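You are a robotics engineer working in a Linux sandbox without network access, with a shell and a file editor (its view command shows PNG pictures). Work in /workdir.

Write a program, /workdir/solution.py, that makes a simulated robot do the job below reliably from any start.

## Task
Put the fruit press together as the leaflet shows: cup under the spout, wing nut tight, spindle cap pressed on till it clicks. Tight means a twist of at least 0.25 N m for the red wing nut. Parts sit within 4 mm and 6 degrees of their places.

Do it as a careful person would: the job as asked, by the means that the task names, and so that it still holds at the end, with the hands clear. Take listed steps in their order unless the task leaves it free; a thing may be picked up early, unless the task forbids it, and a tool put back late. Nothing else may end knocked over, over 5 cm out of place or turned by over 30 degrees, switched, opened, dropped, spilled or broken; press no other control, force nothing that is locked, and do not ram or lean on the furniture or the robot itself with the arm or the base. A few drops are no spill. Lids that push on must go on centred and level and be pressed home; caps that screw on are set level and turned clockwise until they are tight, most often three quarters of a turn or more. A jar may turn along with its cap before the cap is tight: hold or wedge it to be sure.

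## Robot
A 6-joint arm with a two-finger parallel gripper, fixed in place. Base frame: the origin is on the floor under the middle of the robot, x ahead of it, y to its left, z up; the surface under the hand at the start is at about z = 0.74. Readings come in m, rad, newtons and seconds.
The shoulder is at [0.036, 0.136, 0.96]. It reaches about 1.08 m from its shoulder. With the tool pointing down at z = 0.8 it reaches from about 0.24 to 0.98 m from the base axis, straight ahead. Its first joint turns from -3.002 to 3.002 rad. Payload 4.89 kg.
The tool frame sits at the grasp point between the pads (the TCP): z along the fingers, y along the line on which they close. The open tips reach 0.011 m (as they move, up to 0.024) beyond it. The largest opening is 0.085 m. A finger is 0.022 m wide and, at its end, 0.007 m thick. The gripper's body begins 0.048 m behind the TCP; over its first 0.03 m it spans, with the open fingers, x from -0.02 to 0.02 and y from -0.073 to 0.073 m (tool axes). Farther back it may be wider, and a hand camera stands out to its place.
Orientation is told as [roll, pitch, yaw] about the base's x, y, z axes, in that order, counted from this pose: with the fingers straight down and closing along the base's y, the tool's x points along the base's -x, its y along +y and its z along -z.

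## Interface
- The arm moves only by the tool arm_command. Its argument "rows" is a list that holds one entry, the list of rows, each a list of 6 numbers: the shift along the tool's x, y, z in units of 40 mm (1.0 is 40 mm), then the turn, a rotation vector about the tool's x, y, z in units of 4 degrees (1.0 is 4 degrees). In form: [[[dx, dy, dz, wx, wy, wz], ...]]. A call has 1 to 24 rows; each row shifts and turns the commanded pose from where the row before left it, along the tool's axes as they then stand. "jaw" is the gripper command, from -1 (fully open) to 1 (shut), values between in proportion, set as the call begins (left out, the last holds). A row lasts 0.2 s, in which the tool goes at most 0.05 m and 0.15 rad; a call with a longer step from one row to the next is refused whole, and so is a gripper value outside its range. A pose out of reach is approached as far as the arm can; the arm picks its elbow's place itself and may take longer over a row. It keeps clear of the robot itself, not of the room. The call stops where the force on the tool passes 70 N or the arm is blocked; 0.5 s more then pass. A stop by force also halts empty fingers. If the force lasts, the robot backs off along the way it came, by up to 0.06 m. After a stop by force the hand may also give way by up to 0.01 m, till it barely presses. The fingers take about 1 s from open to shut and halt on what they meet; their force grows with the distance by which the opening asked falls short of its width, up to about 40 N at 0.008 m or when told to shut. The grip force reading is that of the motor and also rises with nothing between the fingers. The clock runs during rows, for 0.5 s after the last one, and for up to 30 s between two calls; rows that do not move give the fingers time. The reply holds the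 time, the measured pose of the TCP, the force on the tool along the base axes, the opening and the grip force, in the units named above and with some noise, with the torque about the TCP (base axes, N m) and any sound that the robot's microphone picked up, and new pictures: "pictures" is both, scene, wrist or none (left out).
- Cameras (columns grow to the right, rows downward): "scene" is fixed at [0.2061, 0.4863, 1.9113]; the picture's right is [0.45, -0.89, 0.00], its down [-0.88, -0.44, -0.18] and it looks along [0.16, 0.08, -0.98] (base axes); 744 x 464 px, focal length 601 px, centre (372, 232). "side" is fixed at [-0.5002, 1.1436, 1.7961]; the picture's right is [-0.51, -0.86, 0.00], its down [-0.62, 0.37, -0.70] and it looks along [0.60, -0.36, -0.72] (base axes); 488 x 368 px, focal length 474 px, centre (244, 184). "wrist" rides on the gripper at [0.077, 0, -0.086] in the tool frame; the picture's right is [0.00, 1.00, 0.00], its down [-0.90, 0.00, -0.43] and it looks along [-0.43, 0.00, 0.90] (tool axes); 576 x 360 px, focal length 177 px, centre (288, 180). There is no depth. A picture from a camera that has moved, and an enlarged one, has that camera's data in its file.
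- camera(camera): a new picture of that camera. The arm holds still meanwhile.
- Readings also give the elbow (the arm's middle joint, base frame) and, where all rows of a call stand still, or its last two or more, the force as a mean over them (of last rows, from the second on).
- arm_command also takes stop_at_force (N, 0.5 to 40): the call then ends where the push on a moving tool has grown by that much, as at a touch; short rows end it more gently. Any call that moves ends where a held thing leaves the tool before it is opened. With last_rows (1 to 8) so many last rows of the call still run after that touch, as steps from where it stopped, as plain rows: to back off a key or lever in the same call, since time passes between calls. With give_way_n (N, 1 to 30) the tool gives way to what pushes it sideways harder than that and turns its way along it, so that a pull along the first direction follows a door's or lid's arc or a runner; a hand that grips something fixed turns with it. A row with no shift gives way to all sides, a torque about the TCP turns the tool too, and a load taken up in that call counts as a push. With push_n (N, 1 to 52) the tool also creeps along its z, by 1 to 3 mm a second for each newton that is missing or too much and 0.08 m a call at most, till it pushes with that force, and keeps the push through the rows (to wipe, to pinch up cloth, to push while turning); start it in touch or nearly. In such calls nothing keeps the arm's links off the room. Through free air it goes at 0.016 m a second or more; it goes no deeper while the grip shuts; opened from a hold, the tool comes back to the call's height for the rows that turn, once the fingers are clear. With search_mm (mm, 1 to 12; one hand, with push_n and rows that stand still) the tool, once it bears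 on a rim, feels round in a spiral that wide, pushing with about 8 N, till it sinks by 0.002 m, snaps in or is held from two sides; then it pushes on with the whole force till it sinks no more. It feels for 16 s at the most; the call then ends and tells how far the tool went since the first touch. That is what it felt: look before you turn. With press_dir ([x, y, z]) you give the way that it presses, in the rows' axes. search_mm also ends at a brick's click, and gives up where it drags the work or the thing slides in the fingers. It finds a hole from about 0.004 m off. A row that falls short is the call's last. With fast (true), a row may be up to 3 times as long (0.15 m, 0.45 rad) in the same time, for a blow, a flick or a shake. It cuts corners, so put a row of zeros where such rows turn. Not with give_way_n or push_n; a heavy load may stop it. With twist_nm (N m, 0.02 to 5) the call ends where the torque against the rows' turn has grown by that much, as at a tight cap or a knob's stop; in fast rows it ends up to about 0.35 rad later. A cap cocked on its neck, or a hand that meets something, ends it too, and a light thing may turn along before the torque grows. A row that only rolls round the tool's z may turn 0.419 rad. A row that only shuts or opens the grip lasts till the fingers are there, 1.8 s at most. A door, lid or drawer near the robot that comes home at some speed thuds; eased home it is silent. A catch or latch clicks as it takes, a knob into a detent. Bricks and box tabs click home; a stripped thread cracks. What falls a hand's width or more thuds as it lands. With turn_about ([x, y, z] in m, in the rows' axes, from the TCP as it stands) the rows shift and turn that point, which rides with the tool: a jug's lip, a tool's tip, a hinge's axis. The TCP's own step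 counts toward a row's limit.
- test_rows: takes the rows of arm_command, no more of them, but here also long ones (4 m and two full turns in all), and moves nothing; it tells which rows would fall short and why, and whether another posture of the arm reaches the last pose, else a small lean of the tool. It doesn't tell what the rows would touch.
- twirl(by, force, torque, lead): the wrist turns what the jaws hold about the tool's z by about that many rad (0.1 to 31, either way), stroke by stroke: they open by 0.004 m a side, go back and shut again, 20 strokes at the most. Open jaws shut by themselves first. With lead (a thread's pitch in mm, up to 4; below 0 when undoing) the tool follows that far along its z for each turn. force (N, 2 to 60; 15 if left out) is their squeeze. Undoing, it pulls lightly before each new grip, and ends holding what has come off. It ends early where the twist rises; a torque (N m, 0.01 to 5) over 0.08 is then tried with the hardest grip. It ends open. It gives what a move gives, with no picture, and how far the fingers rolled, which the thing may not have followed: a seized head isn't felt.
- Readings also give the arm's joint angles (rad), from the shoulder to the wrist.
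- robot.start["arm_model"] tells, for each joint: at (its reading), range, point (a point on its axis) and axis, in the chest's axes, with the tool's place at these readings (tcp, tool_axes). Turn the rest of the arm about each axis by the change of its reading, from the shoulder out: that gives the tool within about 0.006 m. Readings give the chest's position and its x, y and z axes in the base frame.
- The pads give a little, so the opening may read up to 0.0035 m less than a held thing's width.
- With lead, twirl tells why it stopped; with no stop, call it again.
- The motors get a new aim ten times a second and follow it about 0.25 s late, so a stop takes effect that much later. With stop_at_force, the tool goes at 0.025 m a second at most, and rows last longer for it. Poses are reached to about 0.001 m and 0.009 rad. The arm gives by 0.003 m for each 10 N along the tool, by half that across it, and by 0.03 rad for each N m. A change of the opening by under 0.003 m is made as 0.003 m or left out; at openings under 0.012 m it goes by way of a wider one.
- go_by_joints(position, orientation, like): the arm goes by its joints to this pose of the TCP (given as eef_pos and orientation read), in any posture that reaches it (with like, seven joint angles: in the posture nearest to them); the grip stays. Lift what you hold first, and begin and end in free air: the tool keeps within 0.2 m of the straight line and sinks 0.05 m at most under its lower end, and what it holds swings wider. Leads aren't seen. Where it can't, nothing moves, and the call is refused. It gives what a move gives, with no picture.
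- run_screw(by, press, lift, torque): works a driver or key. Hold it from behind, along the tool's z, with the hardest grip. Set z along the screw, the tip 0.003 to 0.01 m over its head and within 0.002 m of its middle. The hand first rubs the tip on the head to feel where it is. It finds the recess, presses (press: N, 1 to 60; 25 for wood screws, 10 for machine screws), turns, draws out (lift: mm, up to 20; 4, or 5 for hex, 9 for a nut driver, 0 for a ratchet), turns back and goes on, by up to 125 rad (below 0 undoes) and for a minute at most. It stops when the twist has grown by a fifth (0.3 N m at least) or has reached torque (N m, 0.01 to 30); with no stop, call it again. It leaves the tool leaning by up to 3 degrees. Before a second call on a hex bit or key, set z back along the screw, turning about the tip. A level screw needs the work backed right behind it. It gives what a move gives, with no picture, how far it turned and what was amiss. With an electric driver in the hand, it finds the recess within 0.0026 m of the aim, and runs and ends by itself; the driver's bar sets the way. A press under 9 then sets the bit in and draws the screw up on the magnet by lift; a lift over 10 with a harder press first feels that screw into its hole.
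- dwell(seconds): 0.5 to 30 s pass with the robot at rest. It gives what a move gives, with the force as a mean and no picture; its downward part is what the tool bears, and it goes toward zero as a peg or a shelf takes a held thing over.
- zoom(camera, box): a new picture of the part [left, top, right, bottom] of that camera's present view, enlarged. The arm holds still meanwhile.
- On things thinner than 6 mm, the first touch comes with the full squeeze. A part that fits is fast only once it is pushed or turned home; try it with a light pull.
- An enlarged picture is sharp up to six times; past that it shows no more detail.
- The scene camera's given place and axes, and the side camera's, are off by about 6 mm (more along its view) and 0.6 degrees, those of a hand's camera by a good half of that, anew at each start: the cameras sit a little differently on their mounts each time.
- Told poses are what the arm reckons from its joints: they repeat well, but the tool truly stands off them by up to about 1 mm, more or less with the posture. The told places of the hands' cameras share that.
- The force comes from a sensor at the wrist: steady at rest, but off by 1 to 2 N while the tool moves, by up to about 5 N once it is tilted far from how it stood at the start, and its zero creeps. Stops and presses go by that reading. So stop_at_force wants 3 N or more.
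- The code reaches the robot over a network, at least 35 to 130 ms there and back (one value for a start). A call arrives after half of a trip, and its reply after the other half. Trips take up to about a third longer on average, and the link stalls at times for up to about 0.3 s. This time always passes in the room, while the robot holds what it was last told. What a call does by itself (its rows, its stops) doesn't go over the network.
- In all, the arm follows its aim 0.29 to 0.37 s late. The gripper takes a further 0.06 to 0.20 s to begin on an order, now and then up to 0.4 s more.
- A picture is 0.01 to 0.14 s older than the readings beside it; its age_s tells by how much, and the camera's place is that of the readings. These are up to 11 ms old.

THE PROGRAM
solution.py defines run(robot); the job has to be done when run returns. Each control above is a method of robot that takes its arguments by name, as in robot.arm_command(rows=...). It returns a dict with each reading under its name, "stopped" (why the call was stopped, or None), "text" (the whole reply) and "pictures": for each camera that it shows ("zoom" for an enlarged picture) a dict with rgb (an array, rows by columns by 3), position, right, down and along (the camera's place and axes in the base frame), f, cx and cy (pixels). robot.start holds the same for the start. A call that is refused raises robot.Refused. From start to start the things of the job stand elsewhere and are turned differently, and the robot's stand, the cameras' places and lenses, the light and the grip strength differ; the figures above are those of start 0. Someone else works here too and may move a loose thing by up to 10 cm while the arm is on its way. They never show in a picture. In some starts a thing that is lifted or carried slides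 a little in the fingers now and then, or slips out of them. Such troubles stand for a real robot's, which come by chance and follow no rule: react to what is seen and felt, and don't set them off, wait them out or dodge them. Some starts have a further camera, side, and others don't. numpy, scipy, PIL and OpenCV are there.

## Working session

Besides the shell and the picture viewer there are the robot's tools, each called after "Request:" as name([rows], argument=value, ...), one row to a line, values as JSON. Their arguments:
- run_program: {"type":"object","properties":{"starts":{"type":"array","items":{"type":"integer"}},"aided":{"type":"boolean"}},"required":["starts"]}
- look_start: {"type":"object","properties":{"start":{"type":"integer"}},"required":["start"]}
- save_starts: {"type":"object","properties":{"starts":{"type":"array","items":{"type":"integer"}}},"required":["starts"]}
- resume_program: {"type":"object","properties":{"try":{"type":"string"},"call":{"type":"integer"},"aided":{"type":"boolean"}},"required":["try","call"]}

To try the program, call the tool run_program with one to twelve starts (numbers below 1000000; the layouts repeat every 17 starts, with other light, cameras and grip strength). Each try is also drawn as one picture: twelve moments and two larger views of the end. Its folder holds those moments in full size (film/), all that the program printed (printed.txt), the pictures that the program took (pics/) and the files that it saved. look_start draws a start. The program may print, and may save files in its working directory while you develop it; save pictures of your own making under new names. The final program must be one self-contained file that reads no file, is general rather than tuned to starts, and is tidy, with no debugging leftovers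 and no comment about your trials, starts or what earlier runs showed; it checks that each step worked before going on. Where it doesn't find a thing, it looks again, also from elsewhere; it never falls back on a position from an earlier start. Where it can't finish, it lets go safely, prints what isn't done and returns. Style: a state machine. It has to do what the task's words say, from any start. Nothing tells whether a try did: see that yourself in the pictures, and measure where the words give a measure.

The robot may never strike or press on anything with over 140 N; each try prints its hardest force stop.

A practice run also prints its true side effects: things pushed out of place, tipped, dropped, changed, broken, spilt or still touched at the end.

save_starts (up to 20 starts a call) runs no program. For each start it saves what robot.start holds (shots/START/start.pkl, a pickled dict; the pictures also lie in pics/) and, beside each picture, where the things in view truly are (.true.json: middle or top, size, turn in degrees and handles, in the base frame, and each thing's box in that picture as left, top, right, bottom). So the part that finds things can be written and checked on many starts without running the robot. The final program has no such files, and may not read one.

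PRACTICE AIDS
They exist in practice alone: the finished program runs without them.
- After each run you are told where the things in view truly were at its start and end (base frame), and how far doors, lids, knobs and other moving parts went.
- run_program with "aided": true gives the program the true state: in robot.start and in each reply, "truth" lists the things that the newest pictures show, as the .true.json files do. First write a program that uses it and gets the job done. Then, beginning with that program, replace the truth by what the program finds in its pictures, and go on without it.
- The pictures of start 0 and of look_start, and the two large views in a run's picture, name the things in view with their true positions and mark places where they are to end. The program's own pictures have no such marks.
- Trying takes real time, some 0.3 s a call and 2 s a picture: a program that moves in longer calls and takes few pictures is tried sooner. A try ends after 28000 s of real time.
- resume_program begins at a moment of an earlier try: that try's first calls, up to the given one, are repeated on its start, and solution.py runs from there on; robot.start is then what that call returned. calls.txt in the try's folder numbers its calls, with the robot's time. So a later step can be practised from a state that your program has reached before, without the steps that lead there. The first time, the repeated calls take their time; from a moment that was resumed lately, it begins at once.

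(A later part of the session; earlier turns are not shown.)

```bash
cd /workdir && cat src/30_robot_model.py src/40_vision.py
```

```text
# ---------------------------------------------------------------- the robot's build

SHOULDER = np.array([60.0, 0.0, 960.0])
UPPER_ARM, FOREARM, SIDE_OFFSET, WRIST_LINK, TOOL_LENGTH = 425.0, 392.0, 134.0, 100.0, 242.0
REACH = 811.0
ROLL_RANGE = 2.95
FULL_OPENING = 85.3
CAMERA_MOUNT = pose((76.7, 0, -86.0), (0, -np.arcsin(0.4303), 0)) @ flat(0, 0, 0, np.pi / 2)

Posture = namedtuple('Posture', 'swing stretch roll joints')


def posture(tool):
    """The arm for a tool pose: first joint, distance from shoulder to wrist, last joint, and where the joints lie."""
    wrist = tool[:3, 3] - TOOL_LENGTH * tool[:3, 2] - SHOULDER
    swing = np.arctan2(wrist[1], wrist[0]) - np.arcsin(SIDE_OFFSET / max(np.hypot(*wrist[:2]), SIDE_OFFSET))
    side = heading(swing + np.pi / 2)
    back = unit(np.cross(side, tool[:3, 2]))
    knuckle = wrist + WRIST_LINK * back
    end = knuckle - SIDE_OFFSET * side
    stretch = np.linalg.norm(end)
    along = min((UPPER_ARM ** 2 - FOREARM ** 2 + stretch ** 2) / (2 * stretch), UPPER_ARM)
    elbow = (along * end + np.sqrt(UPPER_ARM ** 2 - along ** 2) * np.cross(end, side)) / stretch
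    roll = -np.arctan2(np.cross(tool[:3, 0], back) @ tool[:3, 2], tool[:3, 0] @ back)
    return Posture(swing, stretch, roll, SHOULDER + np.array([wrist + 90 * tool[:3, 2], wrist, knuckle, end, elbow]))


def reachable(tool):
    arm = posture(tool)
    return 300 < arm.stretch < REACH and abs(arm.roll) < ROLL_RANGE and tool[2, 2] < -0.4


def drawn_in(tool):
    """The pose, moved toward the robot as far as it takes to reach it."""
    for _ in range(100):
        arm = posture(tool)
        if arm.stretch < REACH:
            break
        tool = shifted(tool, -4 * heading(arm.swing))
    return tool


def fingertip(opening):
    """How far the fingers' ends lie beyond the TCP."""
    return np.sqrt(57.5 ** 2 - (37 - (FULL_OPENING - opening) / 2) ** 2) - 33


@functools.lru_cache(maxsize=None)
def hand_shape(opening):
    half, tip = opening / 2, fingertip(opening)

    def link(first, last, radius, depths):
        return [(side * depth, y + radius * np.cos(a), z + radius * np.sin(a)) for side in (-1, 1)
                for (y, z), depth in zip((first, last), depths) for a in (np.arange(8) + 0.5) * np.pi / 4]

    pad = [(side * x, y, z) for side in (-1, 1) for y in (half, half + 6.6)
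           for x, z in ((11, tip - 37.5), (11, tip - 2.5), (8.5, tip))]
    joint, pin = (half + 8.3, tip - 44.5), (half + 26, tip - 50.5)
    finger = [pad, box((-7.3, 7.3), (half + 6.6, half + 13.8), (tip - 38, tip - 6)), link(joint, pin, 6, (7.5, 7.5)),
              link(joint, (13.2, -77.5), 6, (13.5, 20)), link(pin, (61, tip - 94 - opening / 15), 6, (13, 13))]
    body = [np.vstack([box((-12, 12), (-22, 22), (-49,)), box((-24, 24), (-42, 42), (-83, -100))]),
            lathe([(38, -95), (38, -150)], 12), box((-54, -32), (-17, 17), (-121, -82))]
    stalk = [box((30, 95), (-13, 13), (-125, -88))]
    return Shape(black=around(finger, 2) + body, camera=stalk)
# ---------------------------------------------------------------- seeing

# Bounds on log(red / green), log(blue / green) and log(brightness), each counted from the room's grey.
COLOURS = {
    'red': ((0.6, -0.5, -2.5), (2.5, 0.25, 1)),
    'blue': ((-2, 0.15, -3.5), (-0.1, 2, 1)),
    'oak': ((0.17, -0.6, -1.8), (0.42, -0.26, 0.3)),
    'walnut': ((0.18, -0.33, -1.8), (0.55, -0.09, 0.1)),
    'pine': ((0.05, -0.4, -1), (0.21, -0.15, 0.7)),
    'white': ((-0.08, -0.16, 0.05), (0.1, 0.05, 2)),
    'ink': ((0.02, -0.6, -2), (2.5, -0.07, 0.15)),
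    'iron': ((-0.12, -0.1, -1.6), (0.1, 0.14, -0.27)),
    'black': ((-0.25, -0.3, -9), (0.25, 0.3, -1.1)),
}

# How far a thing may stand from where it is thought to be, along and about its pivot's axes, which three of
# these six ways are searched, and the offsets from which the search sets out.
Play = namedtuple('Play', 'spread ways starts', defaults=[[np.eye(4)]])
ON_TABLE = Play(np.array([15, 15, 0.01, 1e-4, 1e-4, 0.2]), [0, 1, 5])
SEATED = Play(np.array([1.5, 1.5, 0.01, 0.01, 0.01, 0.05]), [0, 1, 5])
THREADED = Play(np.array([0.5, 0.5, 5, 0.01, 0.01, 0.2]), [0, 2, 5],
                [flat(0, 0, up, i * np.pi / 16) for up in (-4, 0, 4) for i in range(-8, 8)])
ANY_WAY = Play(np.array([6, 6, 6, 0.08, 0.08, 0.15]), [0, 1, 2])
CAMERA_PLAY = np.array([4, 4, 4, 0.007, 0.007, 0.007])

Sighting = namedtuple('Sighting', 'mark thing')
LIKELY = 0.3


def grey_of(picture):
    return np.median(np.log(picture['rgb'].reshape(-1, 3) + 6.0), axis=0)


def camera_pose(picture):
    axes = Rotation.from_matrix(np.c_[picture['right'], picture['down'], picture['along']])
    return pose(1000 * np.asarray(picture['position']), axes.as_rotvec())


def sample(image, pixels):
    """The image's values at sub-pixel places of any array shape; 0 outside it."""
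    rows = pixels.reshape(len(pixels), -1, 2).astype(np.float32)
    return cv2.remap(image, rows, None, cv2.INTER_LINEAR).reshape(pixels.shape[:-1] + image.shape[2:])


class View:
    """A picture, its camera, and the things such as the hand that stand in its way."""

    def __init__(self, picture, correction, grey, screens=()):
        self.place = camera_pose(picture) @ correction
        self.focal, self.centre = picture['f'], np.array([picture['cx'], picture['cy']]) - 0.5
        self.rgb, self.grey, self.screens = picture['rgb'].astype(np.float32), grey, list(screens)
        self.size = np.array(self.rgb.shape[1::-1])
        self.tint, self.memo = None, {}
        logs = cv2.GaussianBlur(np.log(self.rgb + 20), (0, 0), 0.9)
        self.slopes = cv2.Sobel(logs, -1, 1, 0, scale=0.1125), cv2.Sobel(logs, -1, 0, 1, scale=0.1125)

    @property
    def eye(self):
        return self.place[:3, 3]

    def project(self, points):
        local = carry(inverse(self.place), points)
        return local[..., :2] / np.maximum(local[..., 2:], 1.0) * self.focal + self.centre

    def rays(self, pixels):
        rays = np.c_[(pixels - self.centre) / self.focal, np.ones(len(pixels))] @ self.place[:3, :3].T
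        return rays / np.linalg.norm(rays, axis=1)[:, None]

    def shows(self, pixels):
        return ((pixels > 3) & (pixels < self.size - 4)).all(-1)

    def scale(self, thing):
        """Pixels to the mm at a thing."""
        return self.focal / np.linalg.norm(thing.middle - self.eye)

    def edges(self, blur):
        """Per pixel, the edges' direction there as cosine and sine of the doubled angle, times their clearness."""
        if blur not in self.memo:
            along_x, along_y = self.slopes
            doubled = np.dstack([(along_y ** 2 - along_x ** 2).sum(2), -2 * (along_x * along_y).sum(2)])
            doubled /= np.linalg.norm(doubled, axis=2, keepdims=True) + 0.05 ** 2
            self.memo[blur] = cv2.GaussianBlur(doubled, (0, 0), blur)
        return self.memo[blur]

    def tones(self):
        """Per pixel, the three numbers by which colours are told."""
        logs = np.log(cv2.GaussianBlur(self.rgb, (0, 0), 1) + 6) - self.grey
        return np.float32(logs @ np.array([[1, -1, 0], [0, -1, 1], [1 / 3, 1 / 3, 1 / 3]]).T)

    def colour(self, name, shade=0.0):
        """A mask of the pixels that have that colour, allowing for so much of shade or shine."""
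        if (name, shade) not in self.memo:
            low, high = np.array(COLOURS[name]) + [(0, 0, -shade), (0, 0, shade / 2)]
            self.memo[name, shade] = cv2.inRange(self.tones, low, high).astype(np.float32) / 255
        return self.memo[name, shade]

    def tinted(self, thing):
        """The view with only those edges that have the thing's hue on one side."""
        view, points = copy.copy(self), surface(self, thing)[0]
        if len(points):
            hue = np.median(sample(self.tones, self.project(points)), axis=0)[:2]
            apart = np.linalg.norm(self.tones[..., :2] - hue, axis=2) / max(0.5 * np.linalg.norm(hue), 0.15)
            view.tint = cv2.GaussianBlur(1 / (1 + apart ** 6), (0, 0), 1.5)
        return view

    def cover(self, things):
        """A mask of the pixels that these things and the screens fill."""
        mask = np.zeros(self.rgb.shape[:2], np.uint8)
        for thing in list(things) + self.screens:
            for corners in (carry(thing.place, solid) for solid in thing.shape.solids):
                if ((corners - self.eye) @ self.place[:3, 2]).min() > 10:
                    cv2.fillConvexPoly(mask, cv2.convexHull(np.round(self.project(corners)).astype(np.int32)), 1)
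        return mask

    def unhidden(self, points, others):
        """Which of the points lie in the picture with nothing in front of them."""
        free = self.shows(self.project(points))
        away = np.linalg.norm(points - self.eye, axis=1)
        rays = (points - self.eye) / away[:, None]
        for other in self.screens + list(others):
            to = other.middle - self.eye
            near = free & ((rays @ to) ** 2 > to @ to - other.shape.radius ** 2)
            if near.any():
                free[near] = other.cast(self.eye, rays[near])[0] > away[near] - 1.5
        return free


class Outline:
    """Points on those edges of a thing that a view shows, in the thing's own frame."""

    def __init__(self, view, thing, others=(), most=500, spacing=3):
        self.view, self.thing = view, thing
        shape, eye = thing.shape, carry(inverse(thing.place), view.eye)
        first, last = shape.corners[shape.edge_ends.T]
        facing = np.einsum('ekc,ec->ek', shape.edge_normals, eye - first) > 0
        sharp = shape.edge_normals.prod(1).sum(1) < 0.93
        edges = np.flatnonzero((facing[:, 0] != facing[:, 1]) | (sharp & facing.any(1)))
        first, span = first[edges], (last - first)[edges]
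        lengths = np.linalg.norm(np.cross(span, first - eye), axis=1) / ((first - eye) ** 2).sum(1) * view.focal
        ends = np.cumsum(lengths)
        marks = np.arange(1, ends[-1], max(spacing, ends[-1] / most / 4))
        k = np.searchsorted(ends, marks)
        points, span = first[k] + span[k] * (1 - (ends[k] - marks) / lengths[k])[:, None], span[k]

        # An edge is real, and not a seam between two solids, where depth or slope differs on its two sides.
        side = np.cross(points - eye, span)
        side *= 0.04 / np.linalg.norm(side, axis=1)[:, None]
        rays = np.vstack([points + side, points - side]) - eye
        away = np.linalg.norm(rays, axis=1)
        depth, normal, _ = shape.cast(eye, rays / away[:, None])
        behind, normal = (depth - away).reshape(2, -1), normal.reshape(2, -1, 3)
        real = (abs(behind.min(0)) < 0.6) & ((behind.max(0) > 2) | (normal.prod(0).sum(1) < 0.87))
        points, span = points[real], span[real]
        seen = view.unhidden(carry(thing.place, points), [other for other in others if other is not thing])
        self.points, self.tangents = points[seen], span[seen] / np.linalg.norm(span[seen], axis=1)[:, None]
        self.seen = seen.sum() / max(len(seen), 1)

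    def pixels(self):
        """Where the points lie in the picture, and the edges' normals there."""
        pixels = self.view.project(carry(self.thing.place, self.points))
        along = self.view.project(carry(self.thing.place, self.points + 0.01 * self.tangents)) - pixels
        return pixels, along[:, ::-1] * (-1, 1) / (np.linalg.norm(along, axis=1)[:, None] + 1e-12)

    def match(self, reach):
        """For each point: the picture's normal, how many pixels along it the real edge lies, and its weight."""
        pixels, normals = self.pixels()
        steps = np.arange(-2 * reach, 2 * reach + 0.1, 0.5)
        line = pixels[:, None] + steps[:, None] * normals[:, None]
        beside = 1.5 * normals[:, None, ::-1] * (-1, 1)
        slopes = [sum(sample(slope, line + k * beside) for k in (-1, 0, 1)) / 3 for slope in self.view.slopes]
        profile = np.linalg.norm(slopes[0] * normals[:, :1, None] + slopes[1] * normals[:, 1:, None], axis=-1)
        aligned = (profile ** 2 / (np.square(slopes).sum((0, 3)) + 1e-9))[:, 1:-1] ** 4
        left, here, right = profile[:, :-2], profile[:, 1:-1], profile[:, 2:]
        peak = (here >= left) * (here > right) * aligned
        if self.view.tint is not None:
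            peak *= np.maximum(*(sample(self.view.tint, line[:, 1:-1] + k * normals[:, None]) for k in (-3, 3)))
        merit = peak * here / (here + 0.08) * np.exp(-0.5 * (steps[1:-1] / reach) ** 2)
        best = np.arange(len(merit)), merit.argmax(1)
        left, here, right = left[best], here[best], right[best]
        offsets = steps[1:-1][best[1]] + 0.25 * ((left - right) / np.minimum(left - 2 * here + right, -1e-9)).clip(-1, 1)
        return normals, offsets, peak[best] * here ** 2 / (here ** 2 + 0.03 ** 2)

    def support(self):
        """The share of the outline under which the picture has an edge."""
        if len(self.points) < 8:
            return 0.0
        leeway = max(1.0, 0.5 * self.view.scale(self.thing))
        _, offsets, weights = self.match(leeway)
        return np.mean(np.exp(-(offsets / leeway) ** 4) * np.sqrt(weights))


def fit(things, views, others, play, reaches=(1.5, 1, 0.7, 0.5), camera_play=None):
    """Moves the things till their outlines lie on the views' edges, which are sought within each reach in turn.

    With camera_play the views' common camera moves too, and its move is returned."""
    def states():
        return [thing.place @ thing.pivot for thing in things] + [camera]

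    camera = np.eye(4)
    priors = states()
    spreads = np.concatenate([play.spread] * len(things) + [np.full(6, 1e-9) if camera_play is None else camera_play])
    for turn, reach in enumerate(reaches):
        if turn % 3 == 0:
            outlines = [(i, Outline(view, thing, others)) for i, thing in enumerate(things) for view in views]
        moved = [inverse(prior) @ now for prior, now in zip(priors, states())]
        normal = np.diag(spreads ** -2.0)
        pull = -np.concatenate([np.r_[T[:3, 3], turn_of(T)] for T in moved]) / spreads ** 2
        for i, outline in outlines:
            if len(outline.points) < 8:
                continue
            view, thing = outline.view, outline.thing
            pixels = np.clip(reach * view.scale(thing), 1.2, 30)
            across, offsets, weights = outline.match(pixels)
            weights *= (1 + (offsets / (0.7 * pixels)) ** 2) ** -2 / pixels ** 2
            relative = inverse(view.place) @ thing.place
            local = carry(relative, outline.points)
            rate = np.c_[across, -(across * local[:, :2]).sum(1) / local[:, 2]] * view.focal / local[:, 2:]
            own = rate @ (relative @ thing.pivot)[:3, :3]
            levers = carry(inverse(thing.pivot), outline.points)
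            slope = np.c_[own, np.cross(levers, own), -rate, -np.cross(local, rate)]
            index = np.r_[6 * i:6 * i + 6, -6:0]
            normal[np.ix_(index, index)] += slope.T @ (slope * weights[:, None])
            pull[index] += slope.T @ (weights * offsets)
        *steps, camera_step = [pose(s[:3], s[3:]) for s in np.linalg.solve(normal, pull).reshape(-1, 6)]
        for thing, step in zip(things, steps):
            thing.place = thing.place @ thing.pivot @ step @ inverse(thing.pivot)
        camera = camera @ camera_step
        for view in views:
            view.place = view.place @ camera_step
    return camera


def settle(thing, view, others, play, span):
    """Searches within a span, from coarse to fine, for the place at which the outline meets the most edges."""
    outline, spacing, scale = Outline(view, thing, others, most=200), span / 3, view.scale(thing)
    points = carry(inverse(thing.pivot), outline.points)
    grid = np.zeros((343, 6))
    grid[:, play.ways] = list(itertools.product(range(-3, 4), repeat=3))
    grid[:, 3:] /= max(40, np.linalg.norm(points, axis=1).max(initial=0))
    while len(points) >= 8 and spacing > max(0.4, 0.4 / scale):
        steps = spacing * grid
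        moved = points @ Rotation.from_rotvec(-steps[:, 3:]).as_matrix() + steps[:, None, :3]
        edges = sample(view.edges(np.ceil(spacing * scale) / 2), view.project(carry(thing.place @ thing.pivot, moved)))
        merit = -((edges @ (1, -1j)) * (outline.pixels()[1] @ (1, 1j)) ** 2).real.mean(1)
        best = steps[np.argmax(merit - 1e-4 * np.linalg.norm(grid, axis=1))]
        thing.place = thing.place @ thing.pivot @ pose(best[:3], best[3:]) @ inverse(thing.pivot)
        spacing /= 3


def surface(view, thing, others=(), most=60):
    """Points on the thing's visible surface, and the names of their colours."""
    corners = view.project(thing.corners).clip(0, view.size)
    pixels = np.stack(np.meshgrid(*np.linspace(corners.min(0), corners.max(0), most).T), -1).reshape(-1, 2)
    rays = view.rays(pixels)
    depth, _, solid = thing.cast(view.eye, rays)
    hit = (solid >= 0) & np.isin(thing.shape.colours[solid], list(COLOURS))
    points, names = view.eye + rays[hit] * depth[hit, None], thing.shape.colours[solid[hit]]
    seen = view.unhidden(points, [other for other in others if other is not thing])
    return points[seen], names[seen]


def colour_share(view, thing, others=()):
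    """The share of the thing's visible surface that has the right colour."""
    points, names = surface(view, thing, others, 30)
    right = [sample(view.colour(name, 0.5), view.project(points[names == name])).sum() for name in set(names)]
    return sum(right) / max(len(points), 1)


def marks_from_above(thing, step):
    """What the thing shows from straight above: per channel, points about its middle and their values."""
    size = int(2 * thing.shape.radius / step) + 4
    above = dict(position=(thing.middle + 1e4 * Z) / 1000, right=X, down=-Y, along=-Z, f=1e4 / step,
                 cx=size / 2 + 4, cy=size / 2 + 4, rgb=np.zeros((size + 8, size + 8, 3)))
    view = View(above, np.eye(4), 0)
    points, names = surface(view, thing)
    marks = {name: (points[names == name], np.ones((names == name).sum()) / (names == name).sum() / len(set(names))) for name in set(names)}
    outline = Outline(view, thing, spacing=0.7)
    along = outline.tangents @ thing.place[:3, :3].T @ (1, 1j, 0)
    marks['edge'] = carry(thing.place, outline.points), along ** 2 / len(along)
    return {name: (points - thing.middle * (1, 1, 0), values) for name, (points, values) in marks.items()}


def guesses(view, thing, known, area, step, count):
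    """The places in an area (centre, radius) where the view's colours and edges best resemble the thing's."""
    half = int(thing.shape.radius / step) + 2
    cells = int(area[1] / step) + half
    offsets = np.arange(-cells, cells + 1) * step
    ground = np.stack(np.meshgrid(area[0][0] + offsets, area[0][1] + offsets, [0]), -1)[:, :, 0]
    unexplained = 1 - view.cover(known)
    blur = step * view.focal / np.linalg.norm(view.eye - (*area[0][:2], TABLE)) / 2

    def plan(name, height):
        pixels = view.project(ground + height * Z)
        if name != 'edge':
            image = sample(view.colour(name) * unexplained, pixels)
            return image - 0.8 * cv2.GaussianBlur(image, (0, 0), half / 3)
        edges = sample(view.edges(blur) * unexplained[..., None], pixels) @ (1, 1j)
        x_axis = np.gradient(pixels, axis=1) @ (1, 1j)
        return max(1, blur) * edges * np.exp(-2j * np.angle(x_axis))

    turns = thing.kind.turns if tilt_of(thing.place) < 0.3 else 1
    yaws = wrap(np.arange(0, 40, turns or 40) * np.pi / 20) / (turns or 1)
    if thing.kind is LEAFLET:
        yaws = np.arctan2(area[0][1], area[0][0]) + np.linspace(-0.9, 0.9, 29)
    merit = np.zeros((len(yaws),) + ground.shape[:2], np.float32)
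    for name, (points, values) in marks_from_above(thing, step).items():
        levels = np.round(points[:, 2] / (4 * step))
        for level in set(levels):
            image, layer = plan(name, points[levels == level, 2].mean()), levels == level
            for i, yaw in enumerate(yaws):
                column, row, _ = np.round(carry(flat(0, 0, 0, yaw), points[layer]) / step + half).astype(int).T
                kernel = np.zeros((2 * half + 1,) * 2, complex)
                np.add.at(kernel, (row, column), values[layer] * np.exp(2j * yaw * (name == 'edge')))
                merit[i] += cv2.filter2D(np.float32(image.real), -1, kernel.real)
                if name == 'edge':
                    merit[i] -= cv2.filter2D(np.float32(image.imag), -1, kernel.imag)

    merit *= np.hypot(*np.meshgrid(offsets, offsets)) < area[1]
    found = []
    while len(found) < count and merit.max() > 0.15:
        i, row, column = np.unravel_index(merit.argmax(), merit.shape)
        found.append(flat(*ground[row, column, :2], 0, yaws[i]) @ shifted(thing.place, -thing.middle * (1, 1, 0)))
        apart = abs(np.arange(len(yaws)) - i)
        merit[np.ix_(np.minimum(apart, len(yaws) - apart) <= len(yaws) // 8,
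                     abs(offsets - offsets[row]) < half * step / 2, abs(offsets - offsets[column]) < half * step / 2)] = 0
    return found


def likeness(view, thing, others):
    """From 0 to 1, how well the view bears out that the thing is at its place."""
    outline = Outline(view, thing, others)
    return outline.support() * np.sqrt(colour_share(view, thing, others)) * min(1, 2 * outline.seen)


def refined(view, thing, others, play, span):
    """A copy of the thing, fitted to the view within a span of its place, with its likeness."""
    trial = copy.copy(thing)
    settle(trial, view, others, play, span)
    fit([trial], [view], others, play)
    if not thing.kind.turns:
        trial.place = trial.place @ flat(0, 0, 0, -yaw_of(inverse(thing.place) @ trial.place))
    return Sighting(likeness(view, trial, others), trial)


def in_hand(view, part, tool, opening):
    """The likeliest sighting of a held part, which may have slid down between the pads or turned on them."""
    def sighting(place, reaches):
        held = Thing(crosswise, place)
        held.pivot = inverse(part.place) @ pads
        fit([held], [view], (), Play(np.array([2, 0.3, 3, sway, 0.06, sway]), []), reaches)
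        mark = Outline(view, held).support() * sample(view.tint, view.project(carry(held.place, face))).mean() ** 2
        slide = held.place @ held.pivot
        doubt = np.linalg.norm((slide - pads)[:3, 3] * (0.025, 0.025, 0.005)) + 0.5 * gap(pads, slide)[1]
        return Sighting(mark - doubt, part.at(held.place))

    view, face = view.tinted(part), carry(inverse(part.place), surface(view, part)[0])
    pads, across = tool @ pose((fingertip(opening) - 8) * Z), part.place[:3, :3].T @ tool[:3, 1]
    crosswise, sway = part.shape.with_edges_along(across), np.ptp(part.shape.corners @ across) / 4000
    turns = [turn * Y for turn in (0, -0.04, 0.04, -0.08, 0.08)] + [sway * way for way in (X, -X, Z, -Z) if sway > 0.02]
    starts = [shifted(pads @ pose(turn=turn) @ inverse(pads) @ part.place, -down * Z) for down in (0, 3, 6, 9) for turn in turns]
    best = likeliest([sighting(place, (2.5, 2, 1.5, 1, 0.7, 0.5)) for place in starts])
    return likeliest([best, sighting(best.thing.place, (4, 3, 2, 1.5, 1, 0.7, 0.5))])


def let_down(view, part, others, play, height):
    """The likeliest sighting of a part that was let go at its place, but may be caught up to so high, or aslant."""
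    seated = likeliest([refined(view, part.at(part.place @ start), others, play, 3) for start in play.starts])
    starts = [pose(up * Z, 0.09 * way) for up in np.arange(2, height, 5) for way in (0 * X, X, -X, Y, -Y)]
    mark, caught = likeliest([refined(view, part.at(part.place @ start), others, ANY_WAY, 4) for start in starts])
    offset = inverse(part.place) @ caught.place
    return Sighting(mark, caught) if mark > seated.mark + 0.17 and (offset[2, 3] > 3.5 or tilt_of(offset) > 0.06) else seated


def detect(view, thing, known, area, count=5):
    """Sightings of a resting thing wherever in the area the view may show it."""
    step = max(2.0, thing.shape.radius / 25)
    return [refined(view, thing.at(place), known, ON_TABLE, max(1.5 * step, 0.08 * thing.shape.radius))
            for place in guesses(view, thing, known, area, step, count)]


def likeliest(sightings):
    return max(sightings, key=lambda sighting: sighting.mark)
```

```bash
cd /workdir && cat src/50_planning.py src/60_arm.py src/65_world.py dev/hooks.py dev/x_short.py
```

```text
# ---------------------------------------------------------------- planning

# How the hand holds a part: the tool's pose in the part's frame, the pinch, and how far the tool leans.
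Hold = namedtuple('Hold', 'tool pinch pitch')
LET_GO = 3.5


def hand_at(tool, opening):
    return Thing(hand_shape(round(opening)), tool)


def room(tool, opening, things, load=None, within=25):
    """The least room that the hand, the arm and a held thing (placed in the tool's frame) have among the things."""
    joints = posture(tool).joints
    arm = np.vstack([np.linspace(a, b, 6) for a, b in zip(joints, joints[1:])])
    moving = [hand_at(tool, opening)] + ([load.at(tool @ load.place)] if load else [])
    least = min([arm[:, 2].min() - 65 - TABLE] + [part.corners[:, 2].min() - TABLE for part in moving])
    for thing in things:
        least = min([least, thing.distance(arm, within + 65) - 65] + [part.apart(thing, within) for part in moving])
    return least


def holds(kind, pitches):
    for pinch, pitch, flip in itertools.product(kind.pinches, pitches, (1, -1)):
        down = carry(pose(turn=pitch * pinch.across), pinch.down)
        corner = max(10 * np.cos(pitch) + 8.5 * abs(np.sin(pitch)), 7.5 * np.cos(pitch) + 11 * abs(np.sin(pitch)))
        pad_middle = pinch.tip - corner * pinch.down
        yield Hold(frame(pad_middle - (fingertip(pinch.width) - 10) * down, flip * pinch.across, down), pinch, pitch)


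def awkwardness(tool, opening, lift, things, tightest=0.3):
    """What it costs to put the hand there and to lift it so high; infinite if it has less room than the tightest."""
    if not (reachable(tool) and reachable(shifted(tool, lift * Z))):
        return np.inf
    free, arm = np.inf, posture(tool)
    for up in np.arange(0, lift, 20):
        free = min(free, room(shifted(tool, up * Z), opening, things, within=15))
        if free < tightest:
            return np.inf
    return 6 / (max(free, 0) + 1) + max(0, arm.stretch - 760) / 40 + 0.2 * abs(arm.roll)


def best_hold(thing, goals, hover, things, leans=(0, 15, 30, 45)):
    """The least awkward hold that serves both where the thing lies and at one of the goals, with that goal."""
    options = []
    for lean in np.radians(leans):
        costs = {}
        for hold in holds(thing.kind, {-lean, lean}):
            cost = 6 * abs(hold.pitch) + awkwardness(thing.place @ hold.tool, hold.pinch.opening, 25, things)
            for goal in goals if cost < np.inf else ():
                key = tuple(np.round(goal @ hold.tool, 2).ravel())
                if key not in costs:
                    costs[key] = awkwardness(goal @ hold.tool, hold.pinch.width + LET_GO, hover, things, -1.2)
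                options.append((cost + costs[key], hold, goal))
        cost, hold, goal = min(options, key=lambda option: option[0], default=(np.inf, None, None))
        if cost < 6 * (lean + 0.5):
            break
    return (hold, goal) if cost < np.inf else None


def swing(start, end):
    """Poses along an arc round the shoulder that turn the wrist the way round in which its range allows."""
    first, last = posture(start), posture(end)
    sweep = wrap(last.swing - first.swing)
    twist = first.roll - last.roll
    unswung = turned(turned(end, -twist * Z, end[:3, 3]), -sweep * Z, SHOULDER)
    count = int(max(gap(start, end)[0] / 40, (abs(sweep + twist) + gap(start, unswung)[1]) / 0.14)) + 1
    way = [(between(start, unswung, i / count), i / count) for i in range(count + 1)]
    return [drawn_in(turned(turned(T, share * twist * Z, T[:3, 3]), share * sweep * Z, SHOULDER)) for T, share in way]


def route(start, end, opening, things, load=None):
    """The lowest level way from above one pose to above another that passes clear of the things."""
    lowest = max(start[2, 3], end[2, 3])
    for height in np.arange(lowest, TABLE + 460, 25):
        way = swing(*(shifted(T, (height - T[2, 3]) * Z) for T in (start, end)))
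        margins = np.minimum(18, 6 + np.array([min(gap(T, way[0])[0], gap(T, way[-1])[0]) for T in way]) / 4)
        if all(room(T, opening, things, load, 20) > margin for T, margin in zip(way, margins)):
            return way
    return swing(*(shifted(T, (max(lowest, TABLE + 460) - T[2, 3]) * Z) for T in (start, end)))


def vantage(point, height, roll, things, lean=0.0):
    """A clear tool pose over a point, at least so high, with the wrist at about that roll."""
    outward = heading(np.arctan2(point[1], point[0]))
    level = frame((*point[:2], height), np.cross(Z, outward), -Z)
    level = turned(level, (posture(level).roll - roll) * Z, level[:3, 3])
    tool = turned(level, lean * np.cross(outward, Z), level[:3, 3])
    while room(drawn_in(tool), FULL_OPENING, things) < 20 and tool[2, 3] < TABLE + 460:
        tool = shifted(tool, 20 * Z)
    return drawn_in(tool)
# ---------------------------------------------------------------- the robot

STILL = [0.0] * 6
ROW_SECONDS = 0.2
GIVE_PER_NEWTON = 0.3


class Interrupted(Exception):
    """A move didn't get to its end, or a held part was lost."""


class Arm:
    """Moves the tool by poses. `tool` is where it was last sent, set right by each picture of the wrist camera."""

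    def __init__(self, robot):
        self.robot, self.pinched_to, self.sounds = robot, None, ''
        self.note(robot.start)
        self.tool = self.measured

    def note(self, reply):
        self.reply = reply
        axes = Rotation.from_euler('xyz', reply['orientation']) * Rotation.from_rotvec(np.pi * Y)
        self.measured = pose(1000 * np.array(reply['eef_pos']), axes.as_rotvec())
        self.opening = 1000 * reply['grip_width']
        self.force, self.torque = np.array(reply['force']), np.array(reply['wrist_torque'])
        self.sounds += str(reply.get('heard', ''))

    @property
    def holding(self):
        return self.pinched_to is not None and self.opening > self.pinched_to + 1.8

    def send(self, rows, **options):
        held = self.holding
        self.note(self.robot.arm_command(rows=[rows], **options))
        if held and not self.holding:
            self.tool = self.measured
            raise Interrupted('the part has left the fingers')

    def follow(self, way, speed=220, spin=1.6, **options):
        """Goes through the poses at a speed in mm/s and rad/s. A move that feels its way tells if it got there."""
        steps = [self.tool]
        for target in way:
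            start = steps[-1]
            distance, angle = gap(start, target)
            rolls = distance < 0.1 and start[:3, 2] @ target[:3, 2] > 0.999999
            turn = ROW_SECONDS * min(spin, 2.0 if rolls or options.get('fast') else 0.72)
            count = int(np.ceil(max(distance / (speed * ROW_SECONDS), angle / turn) - 1e-4))
            steps += [between(start, target, (i + 1) / count) for i in range(count)]
        for first in range(0, len(steps) - 1, 23):
            part = steps[first:first + 24]
            moves = [inverse(a) @ b for a, b in zip(part, part[1:])]
            self.send([[*map(float, T[:3, 3] / 40), *map(float, turn_of(T) / np.radians(4))] for T in moves] + [STILL],
                      **options)
            distance, angle = gap(self.measured, part[-1])
            if self.reply['stopped'] or distance > 8 or angle > 0.06:
                self.tool = self.measured
                if options.keys() & {'stop_at_force', 'twist_nm'}:
                    return False
                raise Interrupted(self.reply['stopped'] or 'the arm fell short')
            self.tool = part[-1]
        return True

    def move(self, target, **options):
        return self.follow([target], **options)

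    def rise(self, height, **options):
        """Straight up, and in toward the robot where the arm is too short for that."""
        count = int(height / 40) + 1
        self.follow([drawn_in(shifted(self.tool, height * (i + 1) / count * Z)) for i in range(count)], **options)

    def travel(self, target, things, load=None):
        """Up, across and down to the target, or as near to it as the arm reaches."""
        way = route(self.tool, target, self.opening, things, load)
        ups = np.arange(0, way[0][2, 3] - self.tool[2, 3], 40)
        downs = np.arange(0, way[0][2, 3] - target[2, 3], 40)[::-1]
        self.follow([drawn_in(shifted(self.tool, up * Z)) for up in ups[1:]] + way
                    + [drawn_in(shifted(target, up * Z)) for up in downs])

    def twist(self, angle, spin, **options):
        """Rolls the tool clockwise, and tells if it got that far."""
        count = min(int(abs(angle) / (spin * ROW_SECONDS)) + 1, 24)
        self.send([[0, 0, 0, 0, 0, float(angle / count / np.radians(4))]] * count, **options)
        self.tool = shifted(self.tool, (self.measured - self.tool)[2, 3] * Z)
        self.tool = self.tool @ flat(0, 0, 0, yaw_of(inverse(self.tool) @ self.measured))
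        return not self.reply['stopped']

    def push(self, force):
        """Presses downward with so many newtons, and eases off again."""
        self.send([STILL] * 6, push_n=force)
        self.tool = shifted(self.measured, -GIVE_PER_NEWTON * self.force[2] * Z)
        self.move(self.measured, speed=40)

    def open_to(self, opening):
        self.pinched_to = None
        self.send([STILL], jaw=float(np.interp(opening, (0, 7.6, 20.8, 42.8, FULL_OPENING), (1, 0.8, 0.5, 0, -1))))

    def pinch(self, width, squeeze):
        """Shuts the fingers on a thing, and tells if it is as wide as it should be."""
        self.open_to(width - squeeze)
        self.pinched_to = max(width - squeeze, 0)
        return self.holding and abs(self.opening - width) < 4


class Cameras:
    def __init__(self, robot, arm):
        self.robot, self.arm = robot, arm
        self.whole = robot.start['pictures']
        self.corrections = {name: np.eye(4) for name in self.whole}
        self.greys = {name: grey_of(picture) for name, picture in self.whole.items()}

    def look(self, name, points=None):
        """A new view from that camera, enlarged to frame the points if there are any."""
        if points is None:
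            picture = self.robot.camera(camera=name)['pictures'][name]
        else:
            whole = View(self.whole[name], self.corrections[name], 0)
            if name == 'wrist':
                whole.place = self.arm.tool @ CAMERA_MOUNT @ self.corrections[name]
            pixels = whole.project(points).clip(0, whole.size)
            size = whole.size * np.clip((np.ptp(pixels, axis=0) / whole.size).max(), 0.3, 1)
            corner = np.clip((pixels.min(0) + pixels.max(0) - size) / 2, 0, whole.size - size)
            picture = self.robot.zoom(camera=name, box=[int(v) for v in (*corner, *(corner + size))])['pictures']['zoom']
        if name == 'wrist':
            self.arm.tool = camera_pose(picture) @ inverse(CAMERA_MOUNT)
        return View(picture, self.corrections[name], self.greys[name], [hand_at(self.arm.tool, self.arm.opening)])


def about(things, margin):
    """Points that frame the things with a margin."""
    corners = np.vstack([thing.corners[::max(1, len(thing.corners) // 100)] for thing in things])
    return np.vstack([corners + margin * heading(a) for a in np.arange(4) * np.pi / 2])
# ---------------------------------------------------------------- what is known of the table

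MOVED = 125.0


class World:
    """The things that have been found, with their places."""

    def __init__(self):
        self.things, self.footprints, self.mirages = [], [], []

    def all_of(self, kind):
        return [thing for thing in self.things if thing.kind is kind]

    def first(self, kind):
        return self.all_of(kind)[0]

    def without(self, *things):
        return [thing for thing in self.things if thing not in things]

    def riders(self, base):
        return [rider for thing in self.things if thing.carrier is base for rider in [thing] + self.riders(thing)]

    def put(self, base, place):
        """Notes a new place for a thing and for all that rides on it."""
        move = place @ inverse(base.place)
        for thing in [base] + self.riders(base):
            thing.place = move @ thing.place

    def take(self, thing):
        self.things = self.without(thing, *self.riders(thing))

    def refute(self, thing):
        """Strikes out a thing that isn't where it was thought to be."""
        self.take(thing)
        self.mirages.append(thing)

    def spot(self, kind, sights, count):
        """Adds the likeliest things of a kind that the views, each with its area, show, till there are so many."""
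        def coincide(a, b):
            return np.linalg.norm(a.middle - b.middle) < 15

        model = Thing(kind.shape, flat(0, 0, TABLE), kind)
        slots = RACK_SLOTS if kind is RACK else []
        model = joined(model, [Thing(STAVE.shape, model.place @ slot) for slot in slots])
        found = [sighting for view, area in sights for sighting in detect(view, model, self.things, area)]
        found.sort(key=lambda seen: sum(m.kind is kind and coincide(m, seen.thing) for m in self.mirages) - seen.mark)
        for mark, thing in found:
            free = all(thing.apart(other, 1) > -3 and not coincide(thing, other) for other in self.things)
            if free and mark > LIKELY and len(self.all_of(kind)) < count:
                thing = Thing(kind.shape, thing.place, kind)
                self.things += [thing] + [Thing(STAVE.shape, thing.place @ slot, STAVE, thing) for slot in slots]
                self.footprints += list(thing.corners[:, :2])

    def locate(self, thing, view, span, radius=0, play=ON_TABLE):
        """Sets right the place of a thing and its riders, sought within a span and, with a radius, farther off.

        Tells whether the view shows it. Of its riders, only the staves in its own slots count as part of it."""
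        riders = self.riders(thing)
        loose = [rider for rider in riders if rider.kind is not STAVE or rider.carrier is not thing]
        own, others = joined(thing, riders, loose), self.without(thing, *riders)
        found = [refined(view, own.at(own.place @ start), others, play, span) for start in play.starts]
        if radius:
            far = detect(view, joined(thing, riders), others, (own.middle, radius), 4)
            found += [refined(view, own.at(seen.place), others, play, 3) for _, seen in far] if loose else far
        mark, best = likeliest(found)
        if mark > LIKELY:
            self.put(thing, best.place)
        return mark > LIKELY

    def watch(self, view, centre):
        """Checks the things round another one that the view shows, and finds those again that have been moved."""
        for thing in self.without(centre):
            near = thing.carrier is None and thing.kind is not LEAFLET and thing.apart(centre, 130) < 130
            if near and view.shows(view.project(thing.corners)).mean() > 0.7 and not self.locate(thing, view, 12):
                self.locate(thing, view, 12, MOVED)

    def clearings(self, thing, spots, yaws, margin, avoid=()):
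        """Upright places for a thing, with its middle over one of the spots, on the table and clear of all else."""
        table = cv2.convexHull(np.float32(self.footprints))
        for spot, yaw in itertools.product(spots, yaws):
            there = thing.at(flat(*spot[:2], TABLE, yaw) @ pose(-thing.shape.middle * (1, 1, 0)))
            if (all(cv2.pointPolygonTest(table, corner[:2], True) > -5 for corner in there.corners[::5])
                    and all(there.apart(other, margin + 1) > margin for other in [*self.without(thing), *avoid])):
                yield there.place
# ---- dev hooks
import pickle, time, os, sys, traceback, base64
np.set_printoptions(precision=2, suppress=True, linewidth=200)
DEV = dict(calls=0, n=0, job=None, views=[])
KNOWN = ('time_s', 'eef_pos', 'orientation', 'force', 'mean force', 'wrist_torque', 'grip_width', 'finger_force', 'joint angles', 'elbow', "joints allow a turn about the tool's z of", 'chest position', 'chest axes', 'truth', '')
_log = []
_print = print
def print(*a, **k):
    line = ' '.join(str(x) for x in a); _log.append(line)
    if not line.startswith(' ') and not line.split(' #')[0].split(' ')[-1].isupper(): _print(line)
def fmt(T): return '[%.1f %.1f %.1f | %.1f %.1f %.1f]' % (*T[:3, 3], *np.degrees(turn_of(T)))
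def _wrap_robot(robot):
    class R:
        start = robot.start; Refused = robot.Refused
        def __getattr__(s, n):
            f = getattr(robot, n)
            def g(**k):
                r = f(**k); DEV['calls'] += 1
                if 'truth' in r and r['truth']: DEV['truth'] = r['truth']
                if n in ('zoom', 'camera'): DEV['piccall'] = DEV['calls']
                else:
                    extra = {a: b for a, b in k.items() if a != 'rows'}
                    snd = [l for l in r['text'].split('\n') if l.split(':')[0] not in KNOWN]
                    snd = [l.replace('the force on the tool changed by as much as was asked', 'touch').replace("; the commanded pose now lies on the row's line, as far along as the tool got", '') for l in snd]
                    if r['stopped'] or snd or (extra and 'fast' not in extra) or DEV.get('verbose'):
                        print('   #%d t%.1f' % (DEV['calls'], r['time_s']), *('%s=%.2f' % x for x in extra.items() if x[0] != 'fast'), 'z%.1f' % (r['eef_pos'][2] * 1e3 - 740), 'F', r['force'], 'M', r['wrist_torque'], 'w%.1f/%.0fN' % (r['grip_width'] * 1e3, r['finger_force']), *snd, 'STOP' if r['stopped'] else '')
                return r
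            return g
    return R()
_look = Cameras.look
def look(self, name, points=None):
    v = _look(self, name, points); v.truth = DEV.get('truth'); v.call = DEV['calls']; v.n = DEV['n']; DEV['n'] += 1; v.tool, v.opening = self.arm.tool, self.arm.opening; DEV['views'].append(v); return v
Cameras.look = look
def _overlay(v, things, name):
    DEV['shots'][v.call] = dict(name=name, n=v.n, place=v.place, grey=v.grey, tool=v.tool, opening=v.opening, things=[(t.kind.name, t.place) for t in things], held=[(t.kind.name, t.place) for t in v.screens if t.kind], truth=v.truth)
_likeness = likeness
def likeness(view, thing, others):
    m = _likeness(view, thing, others); DEV.setdefault('marks', []).append((thing.kind.name if thing.kind else '?', m)); return m
def dump(job, state):
    T = job.world.things + ([job.part] if job.part is not None and job.part not in job.world.things else [])
    ix = lambda t: None if t is None else T.index(t)
    return dict(state=state, things=[(t.kind.name, t.place, ix(t.carrier), t in job.world.things) for t in T], fitted={k: ix(v) for k, v in job.fitted.items()},
                part=ix(job.part), step=job.step and job.step.name, hold=job.hold and (job.hold.tool, tuple(job.hold.pinch), job.hold.pitch), goal=job.goal,
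                load=job.load and job.load.place, pinched=job.arm.pinched_to, stepdef=job.step and (job.step.name, job.step.kind.name, job.step.place, job.step.hover), corr=job.cameras.corrections, greys=job.cameras.greys, tool=job.arm.tool, bearing=job.bearing,
                whole={k: {a: (b if a != 'rgb' else b.shape) for a, b in p.items()} for k, p in job.cameras.whole.items()},
                extra={k: v for k, v in vars(job).items() if k in ('calibrated', 'tries', 'turned', 'strokes')}, footprints=job.world.footprints)
def restore(job, d):
    K = {k.name: k for k in globals().values() if isinstance(k, Kind)}
    T = [Thing(K[n].shape, p, K[n]) for n, p, c, _ in d['things']]
    for t, (_, _, c, _) in zip(T, d['things']): t.carrier = None if c is None else T[c]
    job.world.things = [t for t, x in zip(T, d['things']) if x[3]]; job.fitted = {k: T[v] for k, v in d['fitted'].items()}
    job.part = None if d['part'] is None else T[d['part']]; job.step = next((s for s in STEPS if s.name == d['step']), d.get('stepdef') and Step(d['stepdef'][0], K[d['stepdef'][1]], None, d['stepdef'][2], d['stepdef'][3])); job.arm.pinched_to = d.get('pinched')
    job.hold = d['hold'] and Hold(d['hold'][0], Pinch(*d['hold'][1]), d['hold'][2]); job.goal = d['goal']
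    job.load = None if d['load'] is None else job.part.at(d['load'])
    job.cameras.corrections, job.cameras.greys, job.arm.tool, job.bearing = d['corr'], d['greys'], d['tool'], d['bearing']
    job.cameras.whole = {k: {**p, 'rgb': np.zeros(p['rgb'], np.uint8)} for k, p in d['whole'].items()}
    vars(job).update(d['extra']); job.world.footprints = d['footprints']
def truth_things(things):
    out = []
    for t in things:
        c = np.array(t['centre']) * 1e3; y = np.radians(t['yaw']); n = t['name']; z = t['foot_top_z'][0] * 1e3
        if n == 'press stand': y -= np.pi / 2; out.append((STAND, flat(*(c - 42 * heading(y))[:2], z, y), t))
        elif 'cup' in n: out.append((CUP, flat(*c[:2], z, y), t))
        elif 'pan' in n: y -= np.pi / 2; out.append((PAN, flat(*(c - 18.5 * heading(y))[:2], z, y), t))
        elif 'cage' in n: out.append((CAGE, flat(*c[:2], z, y + np.pi / 10), t))
        elif n == 'stave': out.append((STAVE, flat(*c[:2], z, y), t))
        elif 'board' in n: y += np.pi / 2; out.append((BOARD, flat(*(c - 28 * heading(y))[:2], z, y), t))
        elif 'block' in n: out.append((BLOCK, flat(*c[:2], z, y + np.pi / 2), t))
    return out
def _versus(job):
    s = ''; T = truth_things(DEV['truth']); L = job.world.all_of(STAND)[:1] + (job.world.all_of(CAGE)[:1] if 'cage' in job.fitted else [])
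    if job.part is not None: L.append(job.part.at(job.arm.tool @ job.load.place) if job.load else job.part)
    for t in L:
        c = [(np.linalg.norm(P[:3, 3] - t.place[:3, 3]), P, d) for k, P, d in T if k is t.kind]
        if c and min(c, key=lambda x: x[0])[0] < 30:
            _, P, d = min(c, key=lambda x: x[0])
            s += ' T%s(%.1f %.1f %.1f %.0f t%s)' % (t.kind.name, *(t.place - P)[:3, 3], np.degrees(wrap(yaw_of(t.place) - yaw_of(P), 2 * np.pi / (t.kind.turns or 1000))), d['tilt'])
    return s
def _traced(job, name):
    f = getattr(Job, name)
    def g():
        DEV['states'][DEV['calls']] = DEV['states'].get(DEV['calls']) or dump(job, name)
        DEV['views'].clear(); DEV['marks'] = []; t0 = time.process_time(); c0 = DEV['calls']
        before = {t: t.place for t in job.world.things}; load = job.load and job.load.place
        try: return f(job)
        finally:
            best = {}
            for k, m in DEV['marks']: best.setdefault(k, []).append(round(m, 2))
            s = '%s %s #%d-%d cpu%.1f' % (job.step.name if job.step else '', name.upper(), c0, DEV['calls'], time.process_time() - t0)
            s += ''.join(' %s:%s' % (k, ','.join('%.2f' % x for x in sorted(v)[::-1][:4])) for k, v in best.items())
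            for t in job.world.things:
                if t in before and (t.carrier is None or t is job.part or t.kind is CAGE) and name != 'calibrate':
                    if gap(before[t], t.place)[0] > .02 and not (t.carrier and np.allclose(inverse(before[t.carrier]) @ before[t], inverse(t.carrier.place) @ t.place, atol=1e-3)):
                        s += ' d%s%s' % (t.kind.name, fmt(inverse(before[t]) @ t.place))
            if name == 'choose' and job.hold: s += ' pitch %.0f tip %s roll %.1f/%.1f' % (np.degrees(job.hold.pitch), job.hold.pinch.tip, posture(job.part.place @ job.hold.tool).roll, posture(job.arm.tool).roll)
            if job.load and load is not None and not np.allclose(load, job.load.place): s += ' slide' + fmt(job.load.place @ inverse(load))
            if name == 'calibrate': s += ' cam' + fmt(job.cameras.corrections['wrist']) + ' stand' + fmt(job.world.all_of(STAND)[0].place)
            if name == 'survey': s += '\n' + '; '.join('%s %.0f %.0f %.0f' % (t.kind.name, *t.place[:2, 3], np.degrees(yaw_of(t.place))) for t in job.world.things if t.kind is not STAVE)
            if DEV.get('truth') and DEV['views']: s += _versus(job)
            if name != 'tick_off': print(s, flush=True)
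            for v in DEV['views']: _overlay(v, job.world.things, '%s %s' % (job.step.name if job.step else '', name))
            if DEV.get('stop') and DEV['stop'](job, name): raise SystemExit
    return g
def run(robot):
    DEV['states'] = {}; DEV['shots'] = {}
    r = _wrap_robot(robot)
    if DEV.get('resume'):
        d = pickle.loads(base64.b64decode(DEV['resume'])); DEV['calls'] = d['calls']
        r.start = {**robot.start, 'pictures': {k: {**p, 'rgb': np.zeros(p['rgb'], np.uint8)} for k, p in d['whole'].items()}}
        if 'eef_pos' not in r.start: r.start = {**r.dwell(seconds=0.5), 'pictures': r.start['pictures']}
    job = Job(r)
    for name in STATES: setattr(job, name, _traced(job, name))
    try:
        if DEV.get('resume'):
            restore(job, d); job.survey = getattr(job, DEV.get('state') or d['state'])
        job.run()
    except SystemExit: pass
    except Exception: print('!' + traceback.format_exc()[-700:])
    finally: open('log.txt', 'w').write('\n'.join(_log) + '\n'); _print('fitted', len(job.fitted)); pickle.dump(DEV['states'], open('states.pkl', 'wb')); pickle.dump(DEV['shots'], open('views.pkl', 'wb'))
STATES = [n for n in 'abandon survey calibrate choose approach aim grasp carry align insert release check tick_off finish search screw regrip tighten press retrieve recover'.split() if hasattr(Job, n)]
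STEPS[:] = [s for s in STEPS if s.kind not in (CUP, STAVE, CAGE)]
```

```bash
cd /workdir && nproc && free -g && ls && ls -d runs/* 2>/dev/null | tail -8; cat dev/sm.py | head -60; cat dev/truth.py
```

```text
2
               total        used        free      shared  buff/cache   available
Mem:               3           0           3           0           0           3
Swap:              0           0           0
__pycache__
dev
mont.py
pics
runs
shots
solution.py
src
start0
runs/016_start6
runs/016_start7
runs/016_start8
runs/016_start9
runs/017_start0
runs/017_start1
runs/017_start6
runs/017_start9
# compact summary of a run: per step, the shorts / check marks / unusual states
import sys,re,glob
for r in sorted(sum((glob.glob('/workdir/runs/'+a) for a in sys.argv[1:]),[])):
    try: L=open(r+'/log.txt').read().split('\n')
    except Exception: print(r,'no log'); continue
    out=[]; cur=None; pend=''; seq=''
    ab=dict(CHOOSE='',APPROACH='a',AIM='i',GRASP='g',CARRY='c',ALIGN='l',INSERT='',RELEASE='',CHECK='',SCREW='s',REGRIP='',TIGHTEN='T',PRESS='P')
    for l in L:
        m=re.match(r'(.*?) ?([A-Z]{3,}) #(\d+)-',l)
        if m:
            if m[1]!=cur:
                if cur: out.append('%s@%s %s'%(cur.replace('stave ','s'),c0,seq.replace('aigcl','')))
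                cur,seq,c0=m[1],'',m[3]
            seq+=ab.get(m[2],'<%s@%s>'%(m[2].lower(),m[3]))+(pend if m[2]!='SCREW' else ''); pend=''
        elif l.startswith('   short'): pend+='%.0f,'%float(l.split()[1])
        elif l.startswith('   check'): v=[float(x) for x in re.findall(r'-?[\d.]+',l)]; pend+='(%.2f'%v[0]+(' %.0f %.0f %.0f %.0f %.0f %.0f'%tuple(v[1:]) if max(map(abs,v[1:]))>2.5 else '')+')'
        elif l.startswith(('Giving','!','Trace')): pend+=' '+l[:60]
    out.append('%s@%s %s'%(cur,c0,seq+pend))
    print(r.split('/')[-1]+':',re.sub(r'(ig?s){3,}',lambda m:'s*%d'%m[0].count('s'),'; '.join(out))[:1500],'\n')
import json,pickle,numpy as np,sys
sys.path.insert(0,'/workdir/dev')
from lib import *
np.set_printoptions(precision=2,suppress=True,linewidth=170)
def truth_things(things):
    out=[]
    for t in things:
        c=np.array(t['centre'])*1e3; y=np.radians(t['yaw']); n=t['name']; z=t['foot_top_z'][0]*1e3
        if n=='press stand': y-=np.pi/2; out.append((STAND,flat(*(c-42*heading(y))[:2],z,y)))
        elif 'cup' in n: out.append((CUP,flat(*c[:2],z,y)))
        elif 'pan' in n: y-=np.pi/2; out.append((PAN,flat(*(c-18.5*heading(y))[:2],z,y)))
        elif 'cage' in n: out.append((CAGE,flat(*c[:2],z,y+np.pi/10)))
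        elif n=='stave': out.append((STAVE,flat(*c[:2],z,y)))
        elif 'board' in n: y+=np.pi/2; out.append((BOARD,flat(*(c-28*heading(y))[:2],z,y)))
        elif 'block' in n: out.append((BLOCK,flat(*c[:2],z,y+np.pi/2)))
    st=[T for k,T in out if k is STAVE]
    if len(st)==10: out.append((RACK,flat(*np.mean([T[:2,3] for T in st],0),740,yaw_of(st[0]))))
    return out
def layout(n):
    return truth_things(json.load(open(f'/workdir/shots/{n%17}/pics/000_scene.true.json'))['things'])
def grid(ims,cols,out):
    h=max(i.shape[0] for i in ims); w=max(i.shape[1] for i in ims); o=[]
    for i in ims:
        c=np.zeros((h,w,3),np.uint8); c[:i.shape[0],:i.shape[1]]=i; o.append(c)
    while len(o)%cols: o.append(np.zeros((h,w,3),np.uint8))
    cv2.imwrite(out,np.vstack([np.hstack(o[k:k+cols]) for k in range(0,len(o),cols)]))
def overlay(view,things,scale=1,step=None,colour=(0,255,0)):
    im=cv2.resize(view.rgb[:,:,::-1].astype(np.uint8),None,fx=scale,fy=scale,interpolation=cv2.INTER_CUBIC)
    for t in things:
        o=Outline(view,t,things)
        for u,v in (o.pixels()[0]+.5)*scale: im[int(v),int(u)]=colour
    return im
import glob,os
def rundir(r):
    return sorted(glob.glob(f'/workdir/runs/{r}*'),key=len)[0] if not os.path.isdir(str(r)) else r
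def pic(r,call,name='*'):
    f=glob.glob(f'{rundir(r)}/pics/{call:03d}_{name}.png')[0]
    d=json.load(open(f[:-4]+'.json')); d['rgb']=cv2.imread(f)[:,:,::-1].copy(); return d
def state(r,call):
    S=pickle.load(open(rundir(r)+'/states.pkl','rb')); k=max(c for c in S if c<=call); return S[k]
def world(d):
    K={k.name:k for k in globals().values() if isinstance(k,Kind)}
    T=[Thing(K[n].shape,p,K[n]) for n,p,c,_ in d['things']]
    for t,(_,_,c,_) in zip(T,d['things']): t.carrier=None if c is None else T[c]
    return T
KINDS={k.name:k for k in list(globals().values()) if isinstance(k,Kind)}
def shot(r,call):
    """view (as the program had it), things, held"""
    d=pickle.load(open(rundir(r)+'/views.pkl','rb'))[call]
    fs=[f for f in sorted(glob.glob(rundir(r)+'/pics/*.png'),key=lambda f:int(os.path.basename(f).split('_')[0])) if not os.path.basename(f).startswith('000')]
    n=max(x['n'] for x in pickle.load(open(rundir(r)+'/views.pkl','rb')).values())+1
    f=fs[len(fs)-n+d['n']]
    p=json.load(open(f[:-4]+'.json')); p['rgb']=cv2.imread(f)[:,:,::-1].copy()
    v=View(p,inverse(camera_pose(p))@d['place'],d['grey'],[hand_at(d['tool'],d['opening'])]); v.d=d; v.pic=p
    mk=lambda L:[Thing(KINDS[n].shape,T,KINDS[n]) for n,T in L]
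    return v,mk(d['things']),mk(d['held'])
def drawn(v,things,held=(),scale=1.5,dots=True):
    im=cv2.resize(v.rgb[:,:,::-1].astype(np.uint8),None,fx=scale,fy=scale,interpolation=cv2.INTER_CUBIC); A=list(things)+list(held)
    for t in A if dots else ():
        if not v.shows(v.project(t.corners)).any(): continue
        o=Outline(v,t,A,most=200,spacing=6)
        for u,w in (o.pixels()[0]+.5)*scale-.5: im[int(w):int(w)+2,int(u):int(u)+2]=(0,255,255) if t in held else (0,255,0)
    return im
def job_at(r,call=10**6):
    """a Job with the state of that moment, without a robot"""
    import types
    d=state(r,call); j=Job.__new__(Job); j.world=World(); T=world(d)
    j.world.things=[t for t,x in zip(T,d['things']) if x[3]]; j.fitted={k:T[v] for k,v in d['fitted'].items()}
    j.part=None if d['part'] is None else T[d['part']]; j.step=next((s for s in STEPS if s.name==d['step']),None)
    j.hold=d['hold'] and Hold(d['hold'][0],Pinch(*d['hold'][1]),d['hold'][2]); j.goal=d['goal']; j.load=None if d['load'] is None else j.part.at(d['load'])
    j.bearing=d['bearing']; j.world.footprints=d['footprints']; j.tries=Counter(); j.d=d
    return j
```

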